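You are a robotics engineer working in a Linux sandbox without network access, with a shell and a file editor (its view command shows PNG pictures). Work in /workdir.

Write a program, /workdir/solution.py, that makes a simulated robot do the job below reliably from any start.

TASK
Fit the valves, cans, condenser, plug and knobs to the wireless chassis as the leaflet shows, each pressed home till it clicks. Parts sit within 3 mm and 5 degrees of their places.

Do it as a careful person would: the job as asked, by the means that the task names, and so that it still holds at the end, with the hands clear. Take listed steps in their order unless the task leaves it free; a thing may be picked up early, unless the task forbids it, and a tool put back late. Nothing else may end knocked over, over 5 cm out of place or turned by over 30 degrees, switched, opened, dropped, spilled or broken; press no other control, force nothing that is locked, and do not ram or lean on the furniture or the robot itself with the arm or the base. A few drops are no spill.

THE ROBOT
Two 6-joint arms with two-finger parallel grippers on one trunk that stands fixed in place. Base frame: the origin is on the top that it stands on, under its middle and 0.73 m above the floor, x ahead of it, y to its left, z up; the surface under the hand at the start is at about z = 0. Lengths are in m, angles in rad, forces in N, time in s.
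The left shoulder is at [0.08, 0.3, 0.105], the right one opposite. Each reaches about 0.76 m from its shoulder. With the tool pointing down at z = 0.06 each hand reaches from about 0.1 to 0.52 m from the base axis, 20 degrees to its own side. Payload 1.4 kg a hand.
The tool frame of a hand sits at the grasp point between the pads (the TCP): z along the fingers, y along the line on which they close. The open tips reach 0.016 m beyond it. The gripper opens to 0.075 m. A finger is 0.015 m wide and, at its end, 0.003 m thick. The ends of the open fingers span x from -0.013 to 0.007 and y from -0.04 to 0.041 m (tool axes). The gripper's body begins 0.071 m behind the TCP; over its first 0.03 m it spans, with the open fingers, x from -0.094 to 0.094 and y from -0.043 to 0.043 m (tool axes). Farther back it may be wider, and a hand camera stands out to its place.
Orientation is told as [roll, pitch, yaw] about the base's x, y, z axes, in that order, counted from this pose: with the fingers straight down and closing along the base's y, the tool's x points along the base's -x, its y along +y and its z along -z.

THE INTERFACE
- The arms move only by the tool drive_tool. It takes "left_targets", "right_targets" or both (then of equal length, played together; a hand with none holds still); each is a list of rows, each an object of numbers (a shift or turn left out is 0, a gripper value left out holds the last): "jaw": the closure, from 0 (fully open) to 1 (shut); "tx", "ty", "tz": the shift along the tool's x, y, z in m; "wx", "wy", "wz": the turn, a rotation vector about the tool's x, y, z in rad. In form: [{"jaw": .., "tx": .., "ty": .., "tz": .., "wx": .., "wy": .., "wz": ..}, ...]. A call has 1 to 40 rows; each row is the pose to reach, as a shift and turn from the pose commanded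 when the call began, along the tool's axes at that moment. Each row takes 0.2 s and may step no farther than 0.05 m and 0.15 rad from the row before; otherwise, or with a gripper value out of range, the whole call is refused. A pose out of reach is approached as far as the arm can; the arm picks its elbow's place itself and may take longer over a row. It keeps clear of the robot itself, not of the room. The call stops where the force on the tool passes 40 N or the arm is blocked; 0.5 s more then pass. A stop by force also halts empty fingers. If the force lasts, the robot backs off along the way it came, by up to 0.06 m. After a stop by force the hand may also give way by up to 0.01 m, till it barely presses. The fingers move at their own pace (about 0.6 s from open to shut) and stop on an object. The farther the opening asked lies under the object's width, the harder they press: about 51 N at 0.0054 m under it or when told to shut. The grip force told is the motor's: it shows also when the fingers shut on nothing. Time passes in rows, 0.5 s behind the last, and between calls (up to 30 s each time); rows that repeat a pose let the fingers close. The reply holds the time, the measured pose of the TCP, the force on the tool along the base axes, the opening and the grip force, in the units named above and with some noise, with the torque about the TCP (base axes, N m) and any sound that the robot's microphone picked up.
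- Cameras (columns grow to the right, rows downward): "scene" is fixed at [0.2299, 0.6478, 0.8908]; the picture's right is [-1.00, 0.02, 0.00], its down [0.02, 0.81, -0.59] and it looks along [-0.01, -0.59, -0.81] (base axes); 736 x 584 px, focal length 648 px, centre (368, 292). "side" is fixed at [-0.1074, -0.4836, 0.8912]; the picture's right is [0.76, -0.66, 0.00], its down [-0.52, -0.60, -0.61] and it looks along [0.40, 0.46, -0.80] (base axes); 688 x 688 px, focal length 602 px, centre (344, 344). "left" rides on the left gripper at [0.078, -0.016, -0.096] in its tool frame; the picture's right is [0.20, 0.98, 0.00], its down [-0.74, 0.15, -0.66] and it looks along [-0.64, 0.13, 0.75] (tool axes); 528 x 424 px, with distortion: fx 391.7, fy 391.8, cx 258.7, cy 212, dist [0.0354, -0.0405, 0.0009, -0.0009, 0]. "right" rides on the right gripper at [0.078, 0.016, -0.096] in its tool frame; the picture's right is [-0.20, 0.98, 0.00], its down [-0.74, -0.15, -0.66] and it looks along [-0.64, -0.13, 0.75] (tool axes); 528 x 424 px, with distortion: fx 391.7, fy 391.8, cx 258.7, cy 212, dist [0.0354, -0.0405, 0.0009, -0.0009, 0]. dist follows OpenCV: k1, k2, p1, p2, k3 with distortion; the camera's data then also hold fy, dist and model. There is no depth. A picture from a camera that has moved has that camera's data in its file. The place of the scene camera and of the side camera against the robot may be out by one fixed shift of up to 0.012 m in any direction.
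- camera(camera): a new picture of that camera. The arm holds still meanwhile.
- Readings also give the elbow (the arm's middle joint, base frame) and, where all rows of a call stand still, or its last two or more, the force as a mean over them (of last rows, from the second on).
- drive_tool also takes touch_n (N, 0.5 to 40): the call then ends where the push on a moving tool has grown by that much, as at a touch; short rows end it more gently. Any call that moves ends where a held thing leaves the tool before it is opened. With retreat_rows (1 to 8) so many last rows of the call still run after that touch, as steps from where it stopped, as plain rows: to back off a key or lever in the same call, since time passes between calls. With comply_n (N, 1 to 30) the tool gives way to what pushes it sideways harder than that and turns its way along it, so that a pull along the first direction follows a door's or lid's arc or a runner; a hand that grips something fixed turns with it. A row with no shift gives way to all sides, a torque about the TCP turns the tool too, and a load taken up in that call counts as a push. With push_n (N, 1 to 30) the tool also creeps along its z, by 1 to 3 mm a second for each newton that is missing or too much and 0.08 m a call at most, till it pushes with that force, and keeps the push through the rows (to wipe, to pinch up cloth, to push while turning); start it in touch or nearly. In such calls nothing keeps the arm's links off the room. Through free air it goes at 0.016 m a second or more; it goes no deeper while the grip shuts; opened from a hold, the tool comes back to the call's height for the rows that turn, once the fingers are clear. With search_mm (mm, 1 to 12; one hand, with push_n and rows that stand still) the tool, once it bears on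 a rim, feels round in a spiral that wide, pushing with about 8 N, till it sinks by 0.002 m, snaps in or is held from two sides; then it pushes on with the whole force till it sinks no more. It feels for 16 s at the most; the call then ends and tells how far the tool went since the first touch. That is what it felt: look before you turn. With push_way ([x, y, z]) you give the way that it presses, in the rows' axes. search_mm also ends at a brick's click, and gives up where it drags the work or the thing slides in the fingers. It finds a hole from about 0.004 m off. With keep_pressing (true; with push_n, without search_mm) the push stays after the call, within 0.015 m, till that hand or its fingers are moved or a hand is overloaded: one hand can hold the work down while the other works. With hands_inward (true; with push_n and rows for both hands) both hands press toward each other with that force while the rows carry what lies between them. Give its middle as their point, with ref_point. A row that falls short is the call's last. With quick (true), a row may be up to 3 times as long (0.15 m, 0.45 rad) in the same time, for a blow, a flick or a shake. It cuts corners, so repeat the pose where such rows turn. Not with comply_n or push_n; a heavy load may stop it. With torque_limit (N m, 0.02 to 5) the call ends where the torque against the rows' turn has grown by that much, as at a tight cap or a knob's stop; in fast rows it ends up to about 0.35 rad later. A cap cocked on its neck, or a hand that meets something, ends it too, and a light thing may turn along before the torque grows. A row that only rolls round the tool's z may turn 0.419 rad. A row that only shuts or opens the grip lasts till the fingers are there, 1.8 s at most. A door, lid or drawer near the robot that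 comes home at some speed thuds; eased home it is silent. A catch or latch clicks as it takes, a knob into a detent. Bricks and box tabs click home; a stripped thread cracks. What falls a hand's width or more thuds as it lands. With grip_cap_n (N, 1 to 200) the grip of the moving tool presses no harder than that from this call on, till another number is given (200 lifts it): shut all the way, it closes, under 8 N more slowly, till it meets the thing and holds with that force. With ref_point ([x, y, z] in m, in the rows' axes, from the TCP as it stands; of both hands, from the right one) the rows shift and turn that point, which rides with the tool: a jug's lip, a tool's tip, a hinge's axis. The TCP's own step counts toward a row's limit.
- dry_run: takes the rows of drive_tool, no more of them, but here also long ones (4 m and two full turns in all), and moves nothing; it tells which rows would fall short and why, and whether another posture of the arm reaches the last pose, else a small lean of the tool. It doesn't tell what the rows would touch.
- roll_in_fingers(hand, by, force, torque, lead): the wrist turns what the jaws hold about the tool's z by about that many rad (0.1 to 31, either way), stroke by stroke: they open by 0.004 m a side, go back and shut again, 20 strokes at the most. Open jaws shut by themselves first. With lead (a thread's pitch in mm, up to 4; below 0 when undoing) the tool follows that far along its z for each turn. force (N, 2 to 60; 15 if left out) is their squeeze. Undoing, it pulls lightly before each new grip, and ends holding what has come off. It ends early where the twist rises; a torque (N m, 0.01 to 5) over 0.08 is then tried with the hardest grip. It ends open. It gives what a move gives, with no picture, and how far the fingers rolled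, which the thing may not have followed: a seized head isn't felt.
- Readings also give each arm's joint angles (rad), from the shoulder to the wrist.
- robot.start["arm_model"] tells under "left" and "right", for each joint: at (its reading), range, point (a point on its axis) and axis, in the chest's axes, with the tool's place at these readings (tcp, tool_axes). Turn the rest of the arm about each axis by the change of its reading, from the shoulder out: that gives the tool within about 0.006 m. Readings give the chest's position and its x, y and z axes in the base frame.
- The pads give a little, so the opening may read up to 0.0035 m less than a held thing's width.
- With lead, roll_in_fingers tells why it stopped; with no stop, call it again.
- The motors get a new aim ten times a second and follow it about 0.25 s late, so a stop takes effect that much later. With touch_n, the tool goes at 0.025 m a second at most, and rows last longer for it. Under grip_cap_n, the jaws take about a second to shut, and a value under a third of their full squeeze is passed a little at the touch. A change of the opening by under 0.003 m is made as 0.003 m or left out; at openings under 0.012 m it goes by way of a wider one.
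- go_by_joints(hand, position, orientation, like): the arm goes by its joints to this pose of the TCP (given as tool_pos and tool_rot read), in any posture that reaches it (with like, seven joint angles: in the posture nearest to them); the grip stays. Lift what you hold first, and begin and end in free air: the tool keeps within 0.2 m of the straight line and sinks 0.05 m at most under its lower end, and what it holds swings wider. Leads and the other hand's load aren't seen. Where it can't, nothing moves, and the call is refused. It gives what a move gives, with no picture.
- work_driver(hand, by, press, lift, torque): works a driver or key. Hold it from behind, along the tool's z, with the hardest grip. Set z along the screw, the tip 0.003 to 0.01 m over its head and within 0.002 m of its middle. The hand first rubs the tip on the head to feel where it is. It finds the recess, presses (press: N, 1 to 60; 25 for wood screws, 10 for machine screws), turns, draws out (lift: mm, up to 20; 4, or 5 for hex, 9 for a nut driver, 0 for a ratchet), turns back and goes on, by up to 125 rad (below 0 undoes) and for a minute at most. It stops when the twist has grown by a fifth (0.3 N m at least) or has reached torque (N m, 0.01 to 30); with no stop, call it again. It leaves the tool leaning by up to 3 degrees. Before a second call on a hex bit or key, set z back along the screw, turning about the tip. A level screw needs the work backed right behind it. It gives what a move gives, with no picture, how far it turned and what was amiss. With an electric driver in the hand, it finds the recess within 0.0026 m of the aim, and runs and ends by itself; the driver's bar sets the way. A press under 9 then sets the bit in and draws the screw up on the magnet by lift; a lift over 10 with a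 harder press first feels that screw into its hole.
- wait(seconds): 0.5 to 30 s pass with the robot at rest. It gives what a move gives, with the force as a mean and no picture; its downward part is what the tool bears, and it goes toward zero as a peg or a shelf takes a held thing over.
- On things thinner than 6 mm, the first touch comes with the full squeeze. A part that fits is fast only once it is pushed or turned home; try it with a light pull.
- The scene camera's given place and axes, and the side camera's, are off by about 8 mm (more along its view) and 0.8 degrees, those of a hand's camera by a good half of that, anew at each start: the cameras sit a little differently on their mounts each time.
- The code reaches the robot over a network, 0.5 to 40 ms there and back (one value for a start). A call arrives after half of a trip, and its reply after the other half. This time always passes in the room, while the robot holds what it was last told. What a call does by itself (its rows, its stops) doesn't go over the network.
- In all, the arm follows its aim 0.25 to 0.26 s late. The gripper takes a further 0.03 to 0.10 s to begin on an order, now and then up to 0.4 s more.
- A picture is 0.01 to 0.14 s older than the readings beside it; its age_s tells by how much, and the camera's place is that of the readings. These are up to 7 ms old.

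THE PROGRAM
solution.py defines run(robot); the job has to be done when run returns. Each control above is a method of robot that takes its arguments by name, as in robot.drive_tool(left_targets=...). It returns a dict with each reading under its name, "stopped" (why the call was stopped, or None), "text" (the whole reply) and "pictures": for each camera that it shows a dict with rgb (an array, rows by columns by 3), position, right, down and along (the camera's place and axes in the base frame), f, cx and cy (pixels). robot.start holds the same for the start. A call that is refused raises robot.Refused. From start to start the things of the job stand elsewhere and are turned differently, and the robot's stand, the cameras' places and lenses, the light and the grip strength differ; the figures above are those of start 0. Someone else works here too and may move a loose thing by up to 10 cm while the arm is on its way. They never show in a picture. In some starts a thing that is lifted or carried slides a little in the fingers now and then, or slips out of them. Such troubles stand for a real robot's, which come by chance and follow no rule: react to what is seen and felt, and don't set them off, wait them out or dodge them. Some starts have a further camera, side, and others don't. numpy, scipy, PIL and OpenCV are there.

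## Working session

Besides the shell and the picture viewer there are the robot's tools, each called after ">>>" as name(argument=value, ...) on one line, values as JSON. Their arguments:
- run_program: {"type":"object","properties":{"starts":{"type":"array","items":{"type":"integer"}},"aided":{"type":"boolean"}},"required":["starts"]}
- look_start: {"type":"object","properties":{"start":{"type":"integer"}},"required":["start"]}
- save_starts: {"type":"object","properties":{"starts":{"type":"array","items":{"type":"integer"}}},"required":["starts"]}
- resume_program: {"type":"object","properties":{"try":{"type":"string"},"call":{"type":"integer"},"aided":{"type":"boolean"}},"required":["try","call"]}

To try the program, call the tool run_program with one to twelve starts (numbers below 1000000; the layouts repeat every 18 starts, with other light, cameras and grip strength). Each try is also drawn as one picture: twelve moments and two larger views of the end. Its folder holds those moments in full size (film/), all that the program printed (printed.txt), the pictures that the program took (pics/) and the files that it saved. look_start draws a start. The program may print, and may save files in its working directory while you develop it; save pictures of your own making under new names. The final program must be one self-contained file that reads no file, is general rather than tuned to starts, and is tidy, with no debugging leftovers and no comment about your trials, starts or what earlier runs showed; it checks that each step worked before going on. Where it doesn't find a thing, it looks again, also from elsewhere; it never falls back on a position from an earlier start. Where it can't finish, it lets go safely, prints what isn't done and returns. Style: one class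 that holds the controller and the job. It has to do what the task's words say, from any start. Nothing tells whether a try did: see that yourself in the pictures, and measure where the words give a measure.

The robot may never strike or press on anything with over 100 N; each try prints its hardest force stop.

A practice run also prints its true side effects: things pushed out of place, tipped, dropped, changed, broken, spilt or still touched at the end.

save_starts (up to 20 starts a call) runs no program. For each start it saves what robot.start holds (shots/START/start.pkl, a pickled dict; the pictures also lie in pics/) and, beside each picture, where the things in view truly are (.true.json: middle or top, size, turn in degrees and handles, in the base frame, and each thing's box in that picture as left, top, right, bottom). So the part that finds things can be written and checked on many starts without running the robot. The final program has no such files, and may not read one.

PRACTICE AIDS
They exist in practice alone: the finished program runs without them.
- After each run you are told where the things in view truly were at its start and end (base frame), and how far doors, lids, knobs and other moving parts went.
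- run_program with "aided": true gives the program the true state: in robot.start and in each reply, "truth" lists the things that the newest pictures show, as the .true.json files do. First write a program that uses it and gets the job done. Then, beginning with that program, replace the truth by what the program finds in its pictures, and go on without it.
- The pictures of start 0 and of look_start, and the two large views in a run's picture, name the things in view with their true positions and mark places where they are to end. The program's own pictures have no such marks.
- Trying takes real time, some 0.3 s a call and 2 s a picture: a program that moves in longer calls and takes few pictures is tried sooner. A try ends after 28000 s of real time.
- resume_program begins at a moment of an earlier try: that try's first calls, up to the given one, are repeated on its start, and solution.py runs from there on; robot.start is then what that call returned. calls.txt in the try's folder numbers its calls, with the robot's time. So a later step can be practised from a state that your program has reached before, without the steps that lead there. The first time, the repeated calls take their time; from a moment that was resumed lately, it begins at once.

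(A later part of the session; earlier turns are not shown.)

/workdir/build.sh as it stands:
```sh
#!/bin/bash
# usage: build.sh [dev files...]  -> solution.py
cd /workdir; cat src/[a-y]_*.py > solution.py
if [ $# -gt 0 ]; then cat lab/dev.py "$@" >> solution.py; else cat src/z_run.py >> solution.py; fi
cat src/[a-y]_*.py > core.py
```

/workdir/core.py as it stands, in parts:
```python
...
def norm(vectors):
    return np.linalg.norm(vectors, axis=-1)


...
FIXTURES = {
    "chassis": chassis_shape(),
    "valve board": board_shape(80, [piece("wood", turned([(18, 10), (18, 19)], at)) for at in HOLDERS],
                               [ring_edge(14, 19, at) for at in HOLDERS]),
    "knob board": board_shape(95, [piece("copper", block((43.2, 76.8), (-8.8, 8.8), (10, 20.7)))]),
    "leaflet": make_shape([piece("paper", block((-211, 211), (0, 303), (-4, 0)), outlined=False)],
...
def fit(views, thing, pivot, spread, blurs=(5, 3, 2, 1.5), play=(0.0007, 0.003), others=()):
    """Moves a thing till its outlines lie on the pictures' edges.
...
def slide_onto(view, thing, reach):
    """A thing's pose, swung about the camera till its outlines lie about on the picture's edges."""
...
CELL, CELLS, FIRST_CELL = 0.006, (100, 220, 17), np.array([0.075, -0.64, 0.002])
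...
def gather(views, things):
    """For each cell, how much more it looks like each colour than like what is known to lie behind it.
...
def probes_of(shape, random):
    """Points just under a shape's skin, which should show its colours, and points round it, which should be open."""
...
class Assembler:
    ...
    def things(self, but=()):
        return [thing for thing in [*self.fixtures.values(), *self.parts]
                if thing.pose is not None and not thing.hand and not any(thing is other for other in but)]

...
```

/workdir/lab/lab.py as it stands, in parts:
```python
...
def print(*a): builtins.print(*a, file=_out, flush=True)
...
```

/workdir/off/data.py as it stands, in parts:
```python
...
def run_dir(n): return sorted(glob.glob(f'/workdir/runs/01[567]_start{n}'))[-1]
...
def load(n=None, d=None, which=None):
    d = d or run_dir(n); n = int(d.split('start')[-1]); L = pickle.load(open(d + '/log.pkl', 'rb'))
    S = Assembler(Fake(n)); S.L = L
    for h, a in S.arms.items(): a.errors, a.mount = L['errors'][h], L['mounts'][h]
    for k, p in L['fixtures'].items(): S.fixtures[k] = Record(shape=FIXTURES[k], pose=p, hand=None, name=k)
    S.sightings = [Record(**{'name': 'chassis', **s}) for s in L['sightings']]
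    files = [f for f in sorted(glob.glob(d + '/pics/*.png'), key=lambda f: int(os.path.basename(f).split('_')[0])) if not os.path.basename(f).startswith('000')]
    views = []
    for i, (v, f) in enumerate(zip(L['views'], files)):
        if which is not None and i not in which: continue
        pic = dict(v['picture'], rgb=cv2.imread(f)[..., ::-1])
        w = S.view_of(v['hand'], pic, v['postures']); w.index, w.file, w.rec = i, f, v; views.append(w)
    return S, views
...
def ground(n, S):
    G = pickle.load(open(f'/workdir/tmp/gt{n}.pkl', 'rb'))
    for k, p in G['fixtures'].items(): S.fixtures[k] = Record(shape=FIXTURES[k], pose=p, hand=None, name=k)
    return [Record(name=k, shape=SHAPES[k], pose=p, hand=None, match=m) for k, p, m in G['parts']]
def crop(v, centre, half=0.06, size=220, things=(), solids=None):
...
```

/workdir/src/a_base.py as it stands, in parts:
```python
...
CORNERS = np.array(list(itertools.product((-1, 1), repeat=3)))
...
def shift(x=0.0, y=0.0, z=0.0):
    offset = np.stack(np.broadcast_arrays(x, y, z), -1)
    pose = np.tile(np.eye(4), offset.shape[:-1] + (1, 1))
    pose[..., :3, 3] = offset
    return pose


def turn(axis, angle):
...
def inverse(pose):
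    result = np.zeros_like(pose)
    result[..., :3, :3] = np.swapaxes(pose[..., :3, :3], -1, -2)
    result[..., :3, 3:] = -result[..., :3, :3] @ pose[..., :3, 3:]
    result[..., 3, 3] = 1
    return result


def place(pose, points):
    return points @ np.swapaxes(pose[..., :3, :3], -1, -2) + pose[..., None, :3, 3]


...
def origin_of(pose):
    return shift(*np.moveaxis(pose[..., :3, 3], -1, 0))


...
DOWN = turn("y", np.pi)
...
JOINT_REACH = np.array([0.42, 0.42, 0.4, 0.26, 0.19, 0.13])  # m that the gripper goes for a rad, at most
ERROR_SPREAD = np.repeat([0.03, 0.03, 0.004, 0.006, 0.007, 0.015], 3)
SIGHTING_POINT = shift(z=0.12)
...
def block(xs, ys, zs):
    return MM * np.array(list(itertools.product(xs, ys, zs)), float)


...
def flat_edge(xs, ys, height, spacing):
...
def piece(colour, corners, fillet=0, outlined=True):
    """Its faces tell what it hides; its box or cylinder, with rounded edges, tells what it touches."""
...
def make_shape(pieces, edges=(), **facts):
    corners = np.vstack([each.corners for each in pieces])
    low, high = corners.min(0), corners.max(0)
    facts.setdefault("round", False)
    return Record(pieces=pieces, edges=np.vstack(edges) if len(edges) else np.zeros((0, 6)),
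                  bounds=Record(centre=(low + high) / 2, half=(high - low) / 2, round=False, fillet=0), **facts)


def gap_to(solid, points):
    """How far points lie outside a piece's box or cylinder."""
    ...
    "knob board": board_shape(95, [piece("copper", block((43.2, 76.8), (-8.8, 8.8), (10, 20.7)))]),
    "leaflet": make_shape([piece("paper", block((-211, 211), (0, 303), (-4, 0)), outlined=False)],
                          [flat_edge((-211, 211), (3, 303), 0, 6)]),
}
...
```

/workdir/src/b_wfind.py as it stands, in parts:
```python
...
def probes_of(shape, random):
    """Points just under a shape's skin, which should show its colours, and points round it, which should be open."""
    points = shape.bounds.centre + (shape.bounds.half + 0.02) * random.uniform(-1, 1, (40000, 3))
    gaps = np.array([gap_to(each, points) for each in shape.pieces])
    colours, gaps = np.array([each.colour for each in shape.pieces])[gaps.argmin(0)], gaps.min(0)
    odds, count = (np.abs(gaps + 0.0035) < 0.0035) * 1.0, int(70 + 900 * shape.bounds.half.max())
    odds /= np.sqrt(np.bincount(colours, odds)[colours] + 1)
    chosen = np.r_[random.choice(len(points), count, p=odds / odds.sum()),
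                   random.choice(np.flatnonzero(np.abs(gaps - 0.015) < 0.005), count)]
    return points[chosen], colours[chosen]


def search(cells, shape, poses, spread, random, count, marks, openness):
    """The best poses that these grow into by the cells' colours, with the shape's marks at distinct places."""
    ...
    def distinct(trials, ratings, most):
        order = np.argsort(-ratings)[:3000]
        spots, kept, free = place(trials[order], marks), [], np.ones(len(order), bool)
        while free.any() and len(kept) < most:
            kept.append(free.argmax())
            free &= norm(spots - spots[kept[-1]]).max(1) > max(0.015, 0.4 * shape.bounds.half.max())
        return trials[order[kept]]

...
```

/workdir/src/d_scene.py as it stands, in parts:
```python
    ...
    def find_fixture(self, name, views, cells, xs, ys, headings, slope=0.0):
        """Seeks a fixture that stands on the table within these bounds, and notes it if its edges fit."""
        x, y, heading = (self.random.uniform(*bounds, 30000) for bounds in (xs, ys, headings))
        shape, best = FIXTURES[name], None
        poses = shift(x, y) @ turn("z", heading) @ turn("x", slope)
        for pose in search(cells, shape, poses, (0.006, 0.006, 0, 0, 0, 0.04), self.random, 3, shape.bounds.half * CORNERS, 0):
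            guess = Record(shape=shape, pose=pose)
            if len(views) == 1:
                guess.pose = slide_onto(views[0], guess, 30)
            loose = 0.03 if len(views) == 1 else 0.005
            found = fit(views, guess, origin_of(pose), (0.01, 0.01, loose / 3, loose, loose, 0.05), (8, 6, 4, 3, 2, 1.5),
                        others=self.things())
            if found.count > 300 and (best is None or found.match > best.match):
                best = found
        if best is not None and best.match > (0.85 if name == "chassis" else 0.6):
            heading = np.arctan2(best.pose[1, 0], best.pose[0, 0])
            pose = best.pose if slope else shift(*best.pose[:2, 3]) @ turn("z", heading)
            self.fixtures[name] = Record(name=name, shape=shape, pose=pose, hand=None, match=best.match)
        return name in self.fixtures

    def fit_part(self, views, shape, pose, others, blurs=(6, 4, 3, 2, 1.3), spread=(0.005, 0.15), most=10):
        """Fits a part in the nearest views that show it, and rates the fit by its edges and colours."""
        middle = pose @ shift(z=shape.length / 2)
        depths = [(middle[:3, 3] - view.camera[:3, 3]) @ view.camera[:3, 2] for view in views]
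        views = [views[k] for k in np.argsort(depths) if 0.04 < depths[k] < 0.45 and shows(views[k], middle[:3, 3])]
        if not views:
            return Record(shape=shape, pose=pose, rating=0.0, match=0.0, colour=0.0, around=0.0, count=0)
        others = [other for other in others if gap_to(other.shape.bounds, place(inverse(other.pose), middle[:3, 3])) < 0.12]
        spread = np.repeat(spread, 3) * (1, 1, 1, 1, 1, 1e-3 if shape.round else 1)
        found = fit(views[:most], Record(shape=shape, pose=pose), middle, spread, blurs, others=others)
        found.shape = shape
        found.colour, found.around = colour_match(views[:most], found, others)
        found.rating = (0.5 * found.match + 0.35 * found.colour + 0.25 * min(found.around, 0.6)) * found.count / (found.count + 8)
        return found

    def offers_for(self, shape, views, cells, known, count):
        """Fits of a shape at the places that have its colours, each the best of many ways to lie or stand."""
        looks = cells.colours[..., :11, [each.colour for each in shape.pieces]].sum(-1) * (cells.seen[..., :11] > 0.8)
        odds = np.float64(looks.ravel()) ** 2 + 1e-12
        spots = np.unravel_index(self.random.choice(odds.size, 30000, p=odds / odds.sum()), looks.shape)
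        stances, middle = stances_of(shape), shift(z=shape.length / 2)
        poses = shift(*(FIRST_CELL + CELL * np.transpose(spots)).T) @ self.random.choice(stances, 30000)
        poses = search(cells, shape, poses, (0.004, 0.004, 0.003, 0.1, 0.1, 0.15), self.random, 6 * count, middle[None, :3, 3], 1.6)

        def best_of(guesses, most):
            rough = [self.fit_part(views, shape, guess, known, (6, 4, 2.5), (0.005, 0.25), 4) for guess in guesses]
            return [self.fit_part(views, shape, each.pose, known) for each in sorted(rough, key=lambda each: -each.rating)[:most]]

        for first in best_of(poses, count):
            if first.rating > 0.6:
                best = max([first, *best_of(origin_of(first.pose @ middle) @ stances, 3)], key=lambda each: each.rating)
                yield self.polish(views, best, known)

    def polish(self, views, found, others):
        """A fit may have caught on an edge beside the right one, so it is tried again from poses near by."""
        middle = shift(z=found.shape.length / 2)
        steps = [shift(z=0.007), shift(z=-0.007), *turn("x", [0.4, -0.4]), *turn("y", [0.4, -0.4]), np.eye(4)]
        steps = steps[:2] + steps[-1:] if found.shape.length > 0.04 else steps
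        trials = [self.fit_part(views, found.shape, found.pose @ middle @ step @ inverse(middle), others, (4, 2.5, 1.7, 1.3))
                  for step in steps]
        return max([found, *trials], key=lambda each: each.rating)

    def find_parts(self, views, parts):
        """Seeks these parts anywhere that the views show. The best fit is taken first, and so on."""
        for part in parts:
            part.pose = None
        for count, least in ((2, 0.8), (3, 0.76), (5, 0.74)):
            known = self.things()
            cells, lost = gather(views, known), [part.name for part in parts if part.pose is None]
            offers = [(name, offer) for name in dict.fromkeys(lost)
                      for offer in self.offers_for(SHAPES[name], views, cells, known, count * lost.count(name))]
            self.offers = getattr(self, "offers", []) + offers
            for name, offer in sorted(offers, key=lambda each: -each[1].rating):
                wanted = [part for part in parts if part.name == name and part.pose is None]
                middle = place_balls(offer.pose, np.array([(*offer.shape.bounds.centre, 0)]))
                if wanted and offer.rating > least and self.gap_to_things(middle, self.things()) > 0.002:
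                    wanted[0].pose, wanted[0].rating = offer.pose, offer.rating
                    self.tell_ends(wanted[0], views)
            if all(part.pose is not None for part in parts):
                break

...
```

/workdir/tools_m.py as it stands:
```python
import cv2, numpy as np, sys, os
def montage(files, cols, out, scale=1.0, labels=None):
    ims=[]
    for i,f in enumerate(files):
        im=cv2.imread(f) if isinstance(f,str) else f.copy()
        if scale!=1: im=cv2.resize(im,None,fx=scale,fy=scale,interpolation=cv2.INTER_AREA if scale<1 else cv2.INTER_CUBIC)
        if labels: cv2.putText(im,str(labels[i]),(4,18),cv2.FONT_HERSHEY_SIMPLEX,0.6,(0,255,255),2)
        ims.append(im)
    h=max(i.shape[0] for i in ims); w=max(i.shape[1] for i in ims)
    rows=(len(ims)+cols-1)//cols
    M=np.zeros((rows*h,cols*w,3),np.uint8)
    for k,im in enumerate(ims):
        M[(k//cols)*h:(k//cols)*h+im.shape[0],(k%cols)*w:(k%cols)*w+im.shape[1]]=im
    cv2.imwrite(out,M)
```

```bash
cd /workdir; python3 - <<'E'
s=open('src/a_base.py').read()
s=s.replace("ERROR_SPREAD = np.repeat([0.03, 0.03, 0.004, 0.006, 0.007, 0.015], 3)","ERROR_SPREAD = np.array([16, 12, 12, 45, 30, 40, 4, 4, 5, 6, 5, 5, 4, 4, 4, 8, 15, 6]) * 1e-3")
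open('src/a_base.py','w').write(s)
s=open('src/d_scene.py').read()
s=s.replace('''        found.rating = (0.5 * found.match + 0.35 * found.colour + 0.25 * min(found.around, 0.6)) * found.count / (found.count + 8)
        return found
''','''        found.rating = (0.5 * found.match + 0.35 * found.colour + 0.25 * min(found.around, 0.6)) * found.count / (found.count + 8)
        if resting:
            found.rating -= min(20 * max(abs(self.height_over_ground(found)) - 0.003, 0), 0.15)
        return found

    def height_over_ground(self, part):
        """How far a part floats over the table, a board or the deck; below nought if it is sunk into one."""
        corners = place(part.pose, np.vstack([each.corners for each in part.shape.pieces]))
        corners = np.vstack([corners, (corners + corners[::-1]) / 2, (corners + np.roll(corners, 32, 0)) / 2])
        return min([corners[:, 2].min()] + [gap_to(fixture.shape.pieces[0], place(inverse(fixture.pose), corners)).min()
                                            for fixture in self.fixtures.values()])
''')
s=s.replace("spread=(0.005, 0.15), most=10):","spread=(0.005, 0.15), most=10, resting=True):")
s=s.replace('''        steps = [shift(z=0.007), shift(z=-0.007), *turn("x", [0.4, -0.4]), *turn("y", [0.4, -0.4]), np.eye(4)]
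        steps = steps[:2] + steps[-1:] if found.shape.length > 0.04 else steps
''','''        steps = [np.eye(4), DOWN, shift(z=0.007), shift(z=-0.007), *turn("x", [0.4, -0.4]), *turn("y", [0.4, -0.4])]
        steps = steps[:4] if found.shape.length > 0.04 else steps
''')
open('src/d_scene.py','w').write(s)
s=open('off/data.py').read()
s=s.replace("    for k, p in L['fixtures']","""    if cal:
        C = pickle.load(open(f'/workdir/tmp/cal{n}.pkl', 'rb'))
        for h, a in S.arms.items(): a.errors = C['e'][h]
    for k, p in L['fixtures']""").replace("    d = d or run_dir(n);","    cal = d is None; d = d or run_dir(n);")
s=s.replace("G = pickle.load(open(f'/workdir/tmp/gt{n}.pkl', 'rb'))\n","G = pickle.load(open(f'/workdir/tmp/cal{n}.pkl', 'rb')); G = dict(fixtures=G['f'], parts=G['p'])\n")
s=s.replace("hand=None, match=m)","hand=None, match=m, fitted=False, sure=True)")
open('off/data.py','w').write(s)
E
./build.sh lab/s1.py; cd off; export OMP_NUM_THREADS=1 OPENBLAS_NUM_THREADS=1; time (python3 d2.py 0 1 2 3 4 5 6 7 8 > ../tmp/A.txt 2>&1 & python3 d2.py 9 10 11 12 13 14 15 16 17 > ../tmp/B.txt 2>&1; wait); cat ../tmp/A.txt ../tmp/B.txt | tr '\n' ' ' | sed 's/ s /s\n/g'; cat > o1.py <<'E'
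import pickle,numpy as np
R=pickle.load(open('/workdir/tmp/offers0.pkl','rb'))+pickle.load(open('/workdir/tmp/offers9.pkl','rb'))
for name in dict.fromkeys(r[1] for r in R):
    a=np.array([r[2:] for r in R if r[1]==name]); good=(a[:,5]<3)&(a[:,6]<10); far=a[:,5]>25
    print(name,good.sum(),'good',np.sort(a[good,4])[:3].round(2),np.median(a[good,:3],0).round(2),'false',np.sort(a[far,4])[-4:].round(2))
E
python3 o1.py
```

```text
0 2 1.01     BAD can [4.6 6.3 0. ] 0.85 0.4877968447752076 [ 0.57 -0.33  0.02]     33s
1 2 0.92     33s
2 2 0.84     BAD can False False  False     36s
3 2 0.83     26s
4 2 0.95     23s
5 2 0.95     31s
6 2 0.8     BAD slim glass valve [5.8 2.4 0. ] 0.87  [0.27 0.23 0.01]     29s
7 2 0.95     27s
8 2 0.97     BAD red valve [3.8 0.9 0. ] 0.82  [0.56 0.35 0.01]     31s
9 2 1.0     BAD can [7.2 7.7 0. ] 0.76 -0.5582796646311077 [ 0.55 -0.42  0.02]     BAD plug [  8.  124.2  10.7] 0.84  [ 0.2  -0.38  0.  ]     36s
10 2 1.0     36s
11 2 1.01     26s
12 2 0.9     33s
13 2 0.95     26s
14 2 0.98     BAD can False False  False     34s
15 2 0.83     BAD grey valve False False  False     31s
16 2 0.8     BAD condenser [4.3 0.8 0. ] 0.88  [ 0.54 -0.37  0.02]     24s
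17 2 0.8     27s
can 38 good [0.81 0.83 0.84] [0.9  0.93 0.77] false [0.81 0.81 0.83 0.84]
condenser 25 good [0.8  0.84 0.84] [0.84 0.91 0.87] false [0.63 0.64 0.66 0.68]
red valve 27 good [0.81 0.86 0.88] [0.86 0.98 0.88] false []
gold valve 21 good [0.88 0.88 0.89] [0.87 0.96 0.82] false [0.64 0.65 0.67 0.67]
grey valve 18 good [0.81 0.81 0.84] [0.84 0.96 0.79] false [0.76 0.77 0.77 0.79]
slim glass valve 20 good [0.87 0.9  0.9 ] [0.95 0.97 0.93] false [0.75 0.76 0.77 0.79]
fat glass valve 21 good [0.9  0.91 0.91] [0.85 0.96 0.91] false [0.69 0.69 0.71 0.76]
plug 19 good [0.81 0.82 0.84] [0.94 0.96 0.77] false [0.77 0.81 0.81 0.83]
brown knob 38 good [0.83 0.84 0.86] [0.96 0.97 0.79] false [0.75 0.76 0.76 0.77]
cream knob 26 good [0.89 0.89 0.89] [0.96 0.93 0.9 ] false [0.72 0.74 0.75 0.76]
real	4m51.245s
user	9m26.248s
sys	0m2.081s
```

```bash
cd /workdir/off; export OMP_NUM_THREADS=1 OPENBLAS_NUM_THREADS=1; cat > d5.py <<'E'
from data import *
for n in (2,3,6,15,16,17):
    p=pickle.load(open(f'/workdir/tmp/fx{n}.pkl','rb'))['leaflet']; print(n,p[:3,3],np.degrees(np.arctan2(p[1,0],p[0,0])).round(),np.degrees(np.arcsin(p[2,1])).round())
for n,name in ((2,'can'),(14,'can'),(15,'grey valve'),(9,'plug'),(6,'slim glass valve')):
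    S,V=load(n); P=ground(n,S); S.fixtures['leaflet']=Record(shape=FIXTURES['leaflet'],pose=pickle.load(open(f'/workdir/tmp/fx{n}.pkl','rb'))['leaflet'],hand=None)
    for p in P:
        if p.name==name:
            f=S.fit_part(V,p.shape,p.pose,S.things()); print(n,name,np.round([f.match,f.colour,f.around,f.count,f.rating,1000*S.height_over_ground(f)],2),p.pose[:3,3],p.pose[:3,2])
    R=pickle.load(open('/workdir/tmp/offers0.pkl','rb'))+pickle.load(open('/workdir/tmp/offers9.pkl','rb'))
    for r in R:
        if r[0]==n and r[1]==name: print('     ',np.round(r[2:],2))
E
python3 d5.py
```

```text
2 [0.5034 0.0368 0.0049] -94.0 59.0
3 [ 0.522   0.0172 -0.0058] -95.0 60.0
6 [0.4951 0.0623 0.005 ] -91.0 59.0
15 [ 0.5142 -0.0716 -0.0032] -92.0 59.0
16 [ 0.5009 -0.0237 -0.0068] -84.0 59.0
17 [0.4968 0.2005 0.0022] -86.0 60.0
2 can [  0.97   0.7    0.92 767.     0.87  -0.33] [ 0.3541 -0.1654  0.0187] [ 0.9996 -0.0201  0.0213]
2 can [  0.93   0.76   0.71 507.     0.87   0.02] [ 0.4061 -0.2783  0.0102] [-0.0026  0.0094  1.    ]
      [  0.92   0.97   0.7  767.     0.87   0.06   0.06   0.     0.06]
      [  0.92   0.97   0.7  766.     0.87   0.     0.01   0.     0.  ]
      [  0.67   0.81   0.72 916.     0.8  494.29  81.55   0.    22.4 ]
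      [  0.45   0.71   0.68 783.     0.7  124.06 137.58   0.   124.06]
      [  0.57   0.79   0.69 725.     0.7  123.14  97.96   0.   123.14]
      [  0.45   0.72   0.68 780.     0.7  123.78 136.86   0.   123.78]
      [  0.35   0.73   0.73 602.     0.7  143.19 172.33   0.   143.19]
      [  0.37   0.73   0.72 554.     0.7  143.18 174.26   0.   143.18]
14 can [  0.91   0.7    0.93 708.     0.84  -0.51] [ 0.4106 -0.2142  0.0098] [-0.0065  0.0119  0.9999]
14 can [  0.9    0.71   0.91 520.     0.83  -1.07] [ 0.4401 -0.2972  0.0306] [ 0.9623 -0.0547 -0.2666]
      [  0.75   0.79   0.68 882.     0.68 487.25 174.44   0.     9.07]
      [  0.92   0.9    0.71 520.     0.83   0.05   0.09   0.     0.05]
      [  0.86   0.65   0.52 452.     0.64  65.37  71.54   0.     4.39]
      [  0.72   0.61   0.6  698.     0.62 569.08 112.68   0.    11.88]
      [  0.68   0.5    0.8  200.     0.66 127.73 130.84   0.   127.73]
      [  0.7    0.49   0.79 255.     0.65 126.14  77.13   0.   126.14]
      [  0.69   0.49   0.8  201.     0.65 127.41 132.02   0.   127.41]
      [  0.48   0.51   0.83 165.     0.64 156.02  70.66   0.   156.02]
15 grey valve [  0.96   0.87   0.92 448.     0.92   0.01] [0.42   0.2522 0.0101] [-0.0033 -0.0061  1.    ]
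      [  0.69   0.72   0.67 673.     0.74 136.73  79.7    0.    14.51]
      [  0.72   0.75   0.61 690.     0.73 132.55 101.28   0.    11.67]
      [  0.32   0.87   0.81  86.     0.73 225.23 104.62   0.   225.23]
      [  0.33   0.86   0.81  85.     0.73 228.88 101.06   0.   228.88]
9 plug [  0.97   0.88   0.95 108.     0.8   -6.81] [ 0.2285 -0.3772  0.0167] [-0.9322 -0.0353 -0.3602]
      [  0.77   0.93   0.95  65.     0.84   7.98 124.21  10.69   7.98]
6 slim glass valve [  0.89   0.7    0.89 444.     0.8   -4.36] [0.2663 0.235  0.0028] [ 0.0232 -0.0509  0.9984]
      [  0.91   0.93   0.76 461.     0.87   5.79   2.38   0.     5.79]
      [  0.8    0.8    0.58 845.     0.75  92.34  93.16   0.     6.07]
```

```bash
cd /workdir; python3 - <<'E'
s=open('src/a_base.py').read()
s=s.replace('''make_shape([piece("paper", block((-211, 211), (0, 303), (-4, 0)), outlined=False)],
                          [flat_edge((-211, 211), (3, 303), 0, 6)]),''','''make_shape([piece("paper", block((-211, 211), (0, 303), (-4, 0)), outlined=False),
                           piece("paper", np.vstack([block((-211, 211), (0, 303), [-4]), block((-211, 211), [100], [-175])]),
                                 outlined=False)], [flat_edge((-211, 211), (3, 303), 0, 6)]),''')
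open('src/a_base.py','w').write(s)
s=open('src/b_wfind.py').read()
s=s.replace("order = np.argsort(-ratings)[:3000]","order = np.argsort(-ratings)[:12000]")
s=s.replace('''    points = shape.bounds.centre + (shape.bounds.half + 0.02) * random.uniform(-1, 1, (40000, 3))
''','''    points = shape.bounds.centre + (shape.bounds.half + 0.02) * random.uniform(-1, 1, (40000, 3))
''')
open('src/b_wfind.py','w').write(s)
s=open('src/d_scene.py').read()
a=s.index('        shape, best = FIXTURES[name], None'); b=s.index('        if best is not None and best.match')
s=s[:a]+'''        shape, best = FIXTURES[name], None
        poses = shift(x, y) @ turn("z", heading) @ turn("x", slope)
        sought = make_shape([piece("paper", block((-211, 211), (5, 40), (-4, 0)))]) if slope else shape
        for pose in search(cells, sought, poses, (0.006, 0.006, 0, 0, 0, 0.04), self.random, 3, shape.bounds.half * CORNERS, 1):
            guess = Record(shape=shape, pose=pose)
            if len(views) == 1:
                guess.pose = slide_onto(views[0], guess, 30)
            loose = 0.03 if len(views) == 1 else 0.005
            found = fit(views, guess, origin_of(pose), (0.01, 0.01, loose / 3, loose, loose, 0.05), (8, 6, 4, 3, 2, 1.5),
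                        others=self.things())
            if found.count > 300 and (best is None or found.match > best.match):
                best = found
'''+s[b:]
s=s.replace('best.match > (0.85 if name == "chassis" else 0.6)','best.match > (0.6 if "board" in name else 0.85)')
open('src/d_scene.py','w').write(s)
E
./build.sh lab/s1.py; cd off; export OMP_NUM_THREADS=1 OPENBLAS_NUM_THREADS=1; time (python3 d2.py 0 1 2 3 4 5 6 7 8 > ../tmp/A.txt 2>&1 & python3 d2.py 9 10 11 12 13 14 15 16 17 > ../tmp/B.txt 2>&1; wait); cat ../tmp/A.txt ../tmp/B.txt | tr '\n' ' ' | sed 's/ s /s\n/g'; python3 o1.py
```

```text
0 2 1.01     BAD can False False  False     32s
1 2 0.99     30s
2 2 1.01     32s
3 2 0.98     41s
4 2 0.96     26s
5 2 0.95     33s
6 2 1.0     BAD slim glass valve [5.8 2.4 0. ] 0.87  [0.27 0.23 0.01]     30s
7 2 0.97     27s
8 2 1.0     BAD plug [277.   62.3  46. ] 0.76  [ 0.47 -0.54  0.  ]     43s
9 2 1.0     BAD can [8.6 9.3 0. ] 0.77 -0.8657170052776743 [ 0.55 -0.42  0.02]     BAD plug [  8.1 126.1   2.2] 0.86  [ 0.2  -0.38  0.  ]     28s
10 2 1.0     28s
11 2 1.01     31s
12 2 0.96     36s
13 2 0.95     35s
14 2 0.98     BAD can False False  False     32s
15 2 0.95     29s
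16 2 None     BAD condenser [4.3 0.7 0. ] 0.9  [ 0.54 -0.37  0.02]     24s
17 2 0.96     30s
can 39 good [0.81 0.83 0.84] [0.9  0.93 0.76] false [0.81 0.83 0.83 0.9 ]
condenser 27 good [0.81 0.81 0.84] [0.84 0.91 0.87] false [0.65 0.67 0.67 0.68]
red valve 26 good [0.81 0.81 0.86] [0.86 0.98 0.88] false []
gold valve 20 good [0.88 0.88 0.89] [0.89 0.96 0.82] false [0.68 0.7  0.7  0.71]
grey valve 22 good [0.81 0.81 0.84] [0.84 0.96 0.79] false [0.77 0.77 0.77 0.79]
slim glass valve 20 good [0.87 0.9  0.91] [0.96 0.97 0.92] false [0.75 0.77 0.77 0.8 ]
fat glass valve 23 good [0.9  0.91 0.91] [0.89 0.96 0.92] false [0.68 0.69 0.69 0.7 ]
plug 17 good [0.8  0.82 0.84] [0.96 0.96 0.77] false [0.84 0.84 0.85 0.85]
brown knob 36 good [0.83 0.84 0.86] [0.96 0.97 0.79] false [0.76 0.76 0.77 0.78]
cream knob 29 good [0.89 0.89 0.89] [0.96 0.93 0.9 ] false [0.7  0.71 0.74 0.76]
real	5m12.454s
user	9m57.838s
sys	0m1.649s
```

```bash
cd /workdir/off; export OMP_NUM_THREADS=1 OPENBLAS_NUM_THREADS=1; cat > d6.py <<'E'
from data import *
R=pickle.load(open('/workdir/tmp/offers0.pkl','rb'))+pickle.load(open('/workdir/tmp/offers9.pkl','rb'))
for r in R:
    if r[7]>25 and r[6]>0.78: print(r[0],r[1],np.round(r[2:],2))
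for n,name in ((0,'can'),(14,'can'),(8,'plug')):
    S,V=load(n); P=ground(n,S); S.fixtures['leaflet']=Record(shape=FIXTURES['leaflet'],pose=pickle.load(open(f'/workdir/tmp/fx{n}.pkl','rb'))['leaflet'],hand=None)
    C=gather(V,S.things())
    for p in P:
        if p.name==name:
            f=S.fit_part(V,p.shape,p.pose,S.things()); g=S.fit_part(V,p.shape,p.pose,S.things(),(6,4,2.5),(0.005,0.25),4); pts,col=probes_of(p.shape,S.random); h=len(pts)//2
            idx=np.clip(np.int32((place(p.pose,pts)-FIRST_CELL)/CELL+.5),0,np.array(CELLS)-1); up=(place(p.pose,pts)[:,2]>0); v=C.colours[(*idx.T,col)]*up; o=C.colours[(*idx.T,0)]*up
            print(n,name,np.round([f.match,f.colour,f.around,f.count,f.rating,g.rating,1000*S.height_over_ground(f),v[:h].mean(),v[h:].mean(),o[h:].mean(),C.seen[tuple(idx[:h].T)].mean()],2),p.pose[:3,3],p.pose[:3,2])
E
python3 d6.py
```

```text
0 can [  0.64   0.84   0.97 534.     0.9  134.26 119.45   0.   134.26]
1 grey valve [  0.64   0.78   0.77 400.     0.79 651.69  71.05   0.     6.81]
4 can [   0.82    0.79    0.76 1021.      0.79  425.41  151.4     0.     22.29]
6 can [   0.82    0.86    0.79 1091.      0.83  423.08   52.62    0.     21.97]
8 slim glass valve [  0.59   0.81   0.79 453.     0.8   81.38  90.39   0.    12.44]
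8 plug [  0.39   0.88   0.97 207.     0.84 272.87 100.84  21.95 108.56]
8 plug [  0.41   0.9    0.95 213.     0.85 271.88 140.42   4.18 107.37]
8 plug [  0.57   0.81   0.92 182.     0.84 269.42 102.34   1.17 105.17]
8 plug [  0.37   0.9    0.97 193.     0.85 273.1   95.23   4.46 109.08]
8 plug [  0.59   0.9    0.83 141.     0.84 397.16  22.78  35.1  230.44]
10 can [   0.85    0.81    0.79 1031.      0.79  437.63  155.69    0.     21.32]
11 can [  0.85   0.78   0.79 740.     0.81 502.41 174.9    0.    20.85]
13 can [  0.42   0.93   0.98  79.     0.83 506.92 112.21   0.    97.57]
15 can [  0.83   0.82   0.73 991.     0.81 414.87 105.66   0.    23.2 ]
17 brown knob [  0.7    0.96   0.5  237.     0.78 656.42 106.87   0.     0.97]
0 can [  0.95   0.77   0.86 721.     0.89   0.92   1.     0.69   0.19   0.58   6.16] [ 0.3854 -0.1736  0.03  ] [ 0.7053 -0.709  -0.0008]
0 can [0.   0.   0.   0.   0.   0.   5.01 0.47 0.16 0.37 1.13] [ 0.5674 -0.3305  0.024 ] [-0.4967 -0.8679 -0.0002]
14 can [  0.91   0.7    0.93 708.     0.84   0.86  -0.51   0.42   0.12   0.57   5.67] [ 0.4106 -0.2142  0.0098] [-0.0065  0.0119  0.9999]
14 can [  0.9    0.71   0.91 520.     0.83   0.88  -1.07   0.54   0.16   0.5    3.82] [ 0.4401 -0.2972  0.0306] [ 0.9623 -0.0547 -0.2666]
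8 plug [  0.96   0.83   0.93 120.     0.86   0.9   -1.65   0.37   0.06   0.69   2.67] [ 0.338  -0.2858  0.0088] [-0.0415  0.0474  0.998 ]
```

```bash
cd /workdir; python3 - <<'E'
s=open('src/d_scene.py').read()
s=s.replace("found.rating = (0.5 * found.match + 0.35 * found.colour + 0.25 * min(found.around, 0.6)) * found.count / (found.count + 8)","found.rating = (0.5 * found.match + 0.25 * found.colour + 0.3 * min(found.around, 0.8)) * found.count / (found.count + 10)")
s=s.replace("for fixture in self.fixtures.values()])","for name, fixture in self.fixtures.items() if name != \"leaflet\"])")
s=s.replace('''        for first in best_of(poses, count):
            if first.rating > 0.6:
                best = max([first, *best_of(origin_of(first.pose @ middle) @ stances, 3)], key=lambda each: each.rating)
                yield self.polish(views, best, known)
''','''        tried = [np.zeros(3)]
        for pose in [each.pose for each in best_of(poses, count) if each.rating > 0.6] + list(poses[:count - 2]):
            if norm(tried - (pose @ middle)[:3, 3]).min() > 0.012:
                tried.append((pose @ middle)[:3, 3])
                best = max(best_of([pose, *origin_of(pose @ middle) @ stances], 3), key=lambda each: each.rating)
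                yield self.polish(views, best, known) if best.rating > 0.65 else best
''')
s=s.replace("((2, 0.8), (3, 0.76), (5, 0.74))","((2, 0.84), (4, 0.8), (6, 0.76))")
s=s.replace("self.random, 3, shape.bounds.half * CORNERS, 1):","self.random, 6 if slope else 3, shape.bounds.half * CORNERS, 1):")
s=s.replace("            if found.count > 300 and (best is None or found.match > best.match):\n                best = found\n","            if found.count > 300 and (best is None or found.match > best.match):\n                best = found\n")
open('src/d_scene.py','w').write(s)
E
./build.sh lab/s1.py; cd off; export OMP_NUM_THREADS=1 OPENBLAS_NUM_THREADS=1; cp ../core.py /tmp/core_keep.py; (python3 d2.py 0 1 2 3 4 5 6 7 8 > ../tmp/A.txt 2>&1 & python3 d2.py 9 10 11 12 13 14 15 16 17 > ../tmp/B.txt 2>&1; wait); cat ../tmp/A.txt ../tmp/B.txt | tr '\n' ' ' | sed 's/ s /s\n/g' | grep -E "BAD|None|unsure"; python3 o1.py
```

```text
0 2 1.01     BAD can [4.4 6.5 0. ] 0.84 0.48524691998963954 [ 0.57 -0.33  0.02]     32s
1 2 0.99     unsure 0.3016727629177828     39s
6 2 1.0     BAD slim glass valve [5.9 2.4 0. ] 0.88  [0.27 0.23 0.01]     34s
9 2 1.0     BAD can [10.2 10.8  0. ] 0.8 -0.8736488086664767 [ 0.55 -0.42  0.02]     35s
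11 2 1.01     BAD brown knob [1.4 9.3 0. ] 0.87  [ 0.19 -0.23  0.01]     30s
15 2 0.96     BAD condenser False False  False     37s
16 2 None     34s
17 2 0.96     BAD plug [1.7 8.8 1.9] 0.82  [ 0.34 -0.29  0.01]     30s
can 47 good [0.84 0.84 0.84] [0.87 0.93 0.75] false [0.82 0.84 0.84 0.9 ]
condenser 25 good [0.73 0.74 0.74] [0.84 0.91 0.85] false [0.72 0.72 0.74 0.74]
red valve 28 good [0.8  0.8  0.81] [0.86 0.98 0.86] false [0.63 0.64 0.64]
gold valve 22 good [0.82 0.84 0.88] [0.87 0.96 0.81] false [0.62 0.62 0.65 0.69]
grey valve 22 good [0.8  0.85 0.86] [0.85 0.96 0.82] false [0.76 0.79 0.79 0.8 ]
slim glass valve 20 good [0.88 0.9  0.9 ] [0.95 0.96 0.91] false [0.75 0.76 0.76 0.78]
fat glass valve 20 good [0.9  0.9  0.91] [0.91 0.96 0.91] false [0.71 0.72 0.72 0.73]
plug 20 good [0.82 0.82 0.84] [0.95 0.96 0.77] false [0.72 0.72 0.74 0.76]
brown knob 42 good [0.84 0.85 0.86] [0.96 0.97 0.8 ] false [0.67 0.68 0.69 0.73]
cream knob 18 good [0.89 0.89 0.89] [0.96 0.94 0.9 ] false [0.74 0.76 0.77 0.78]
```

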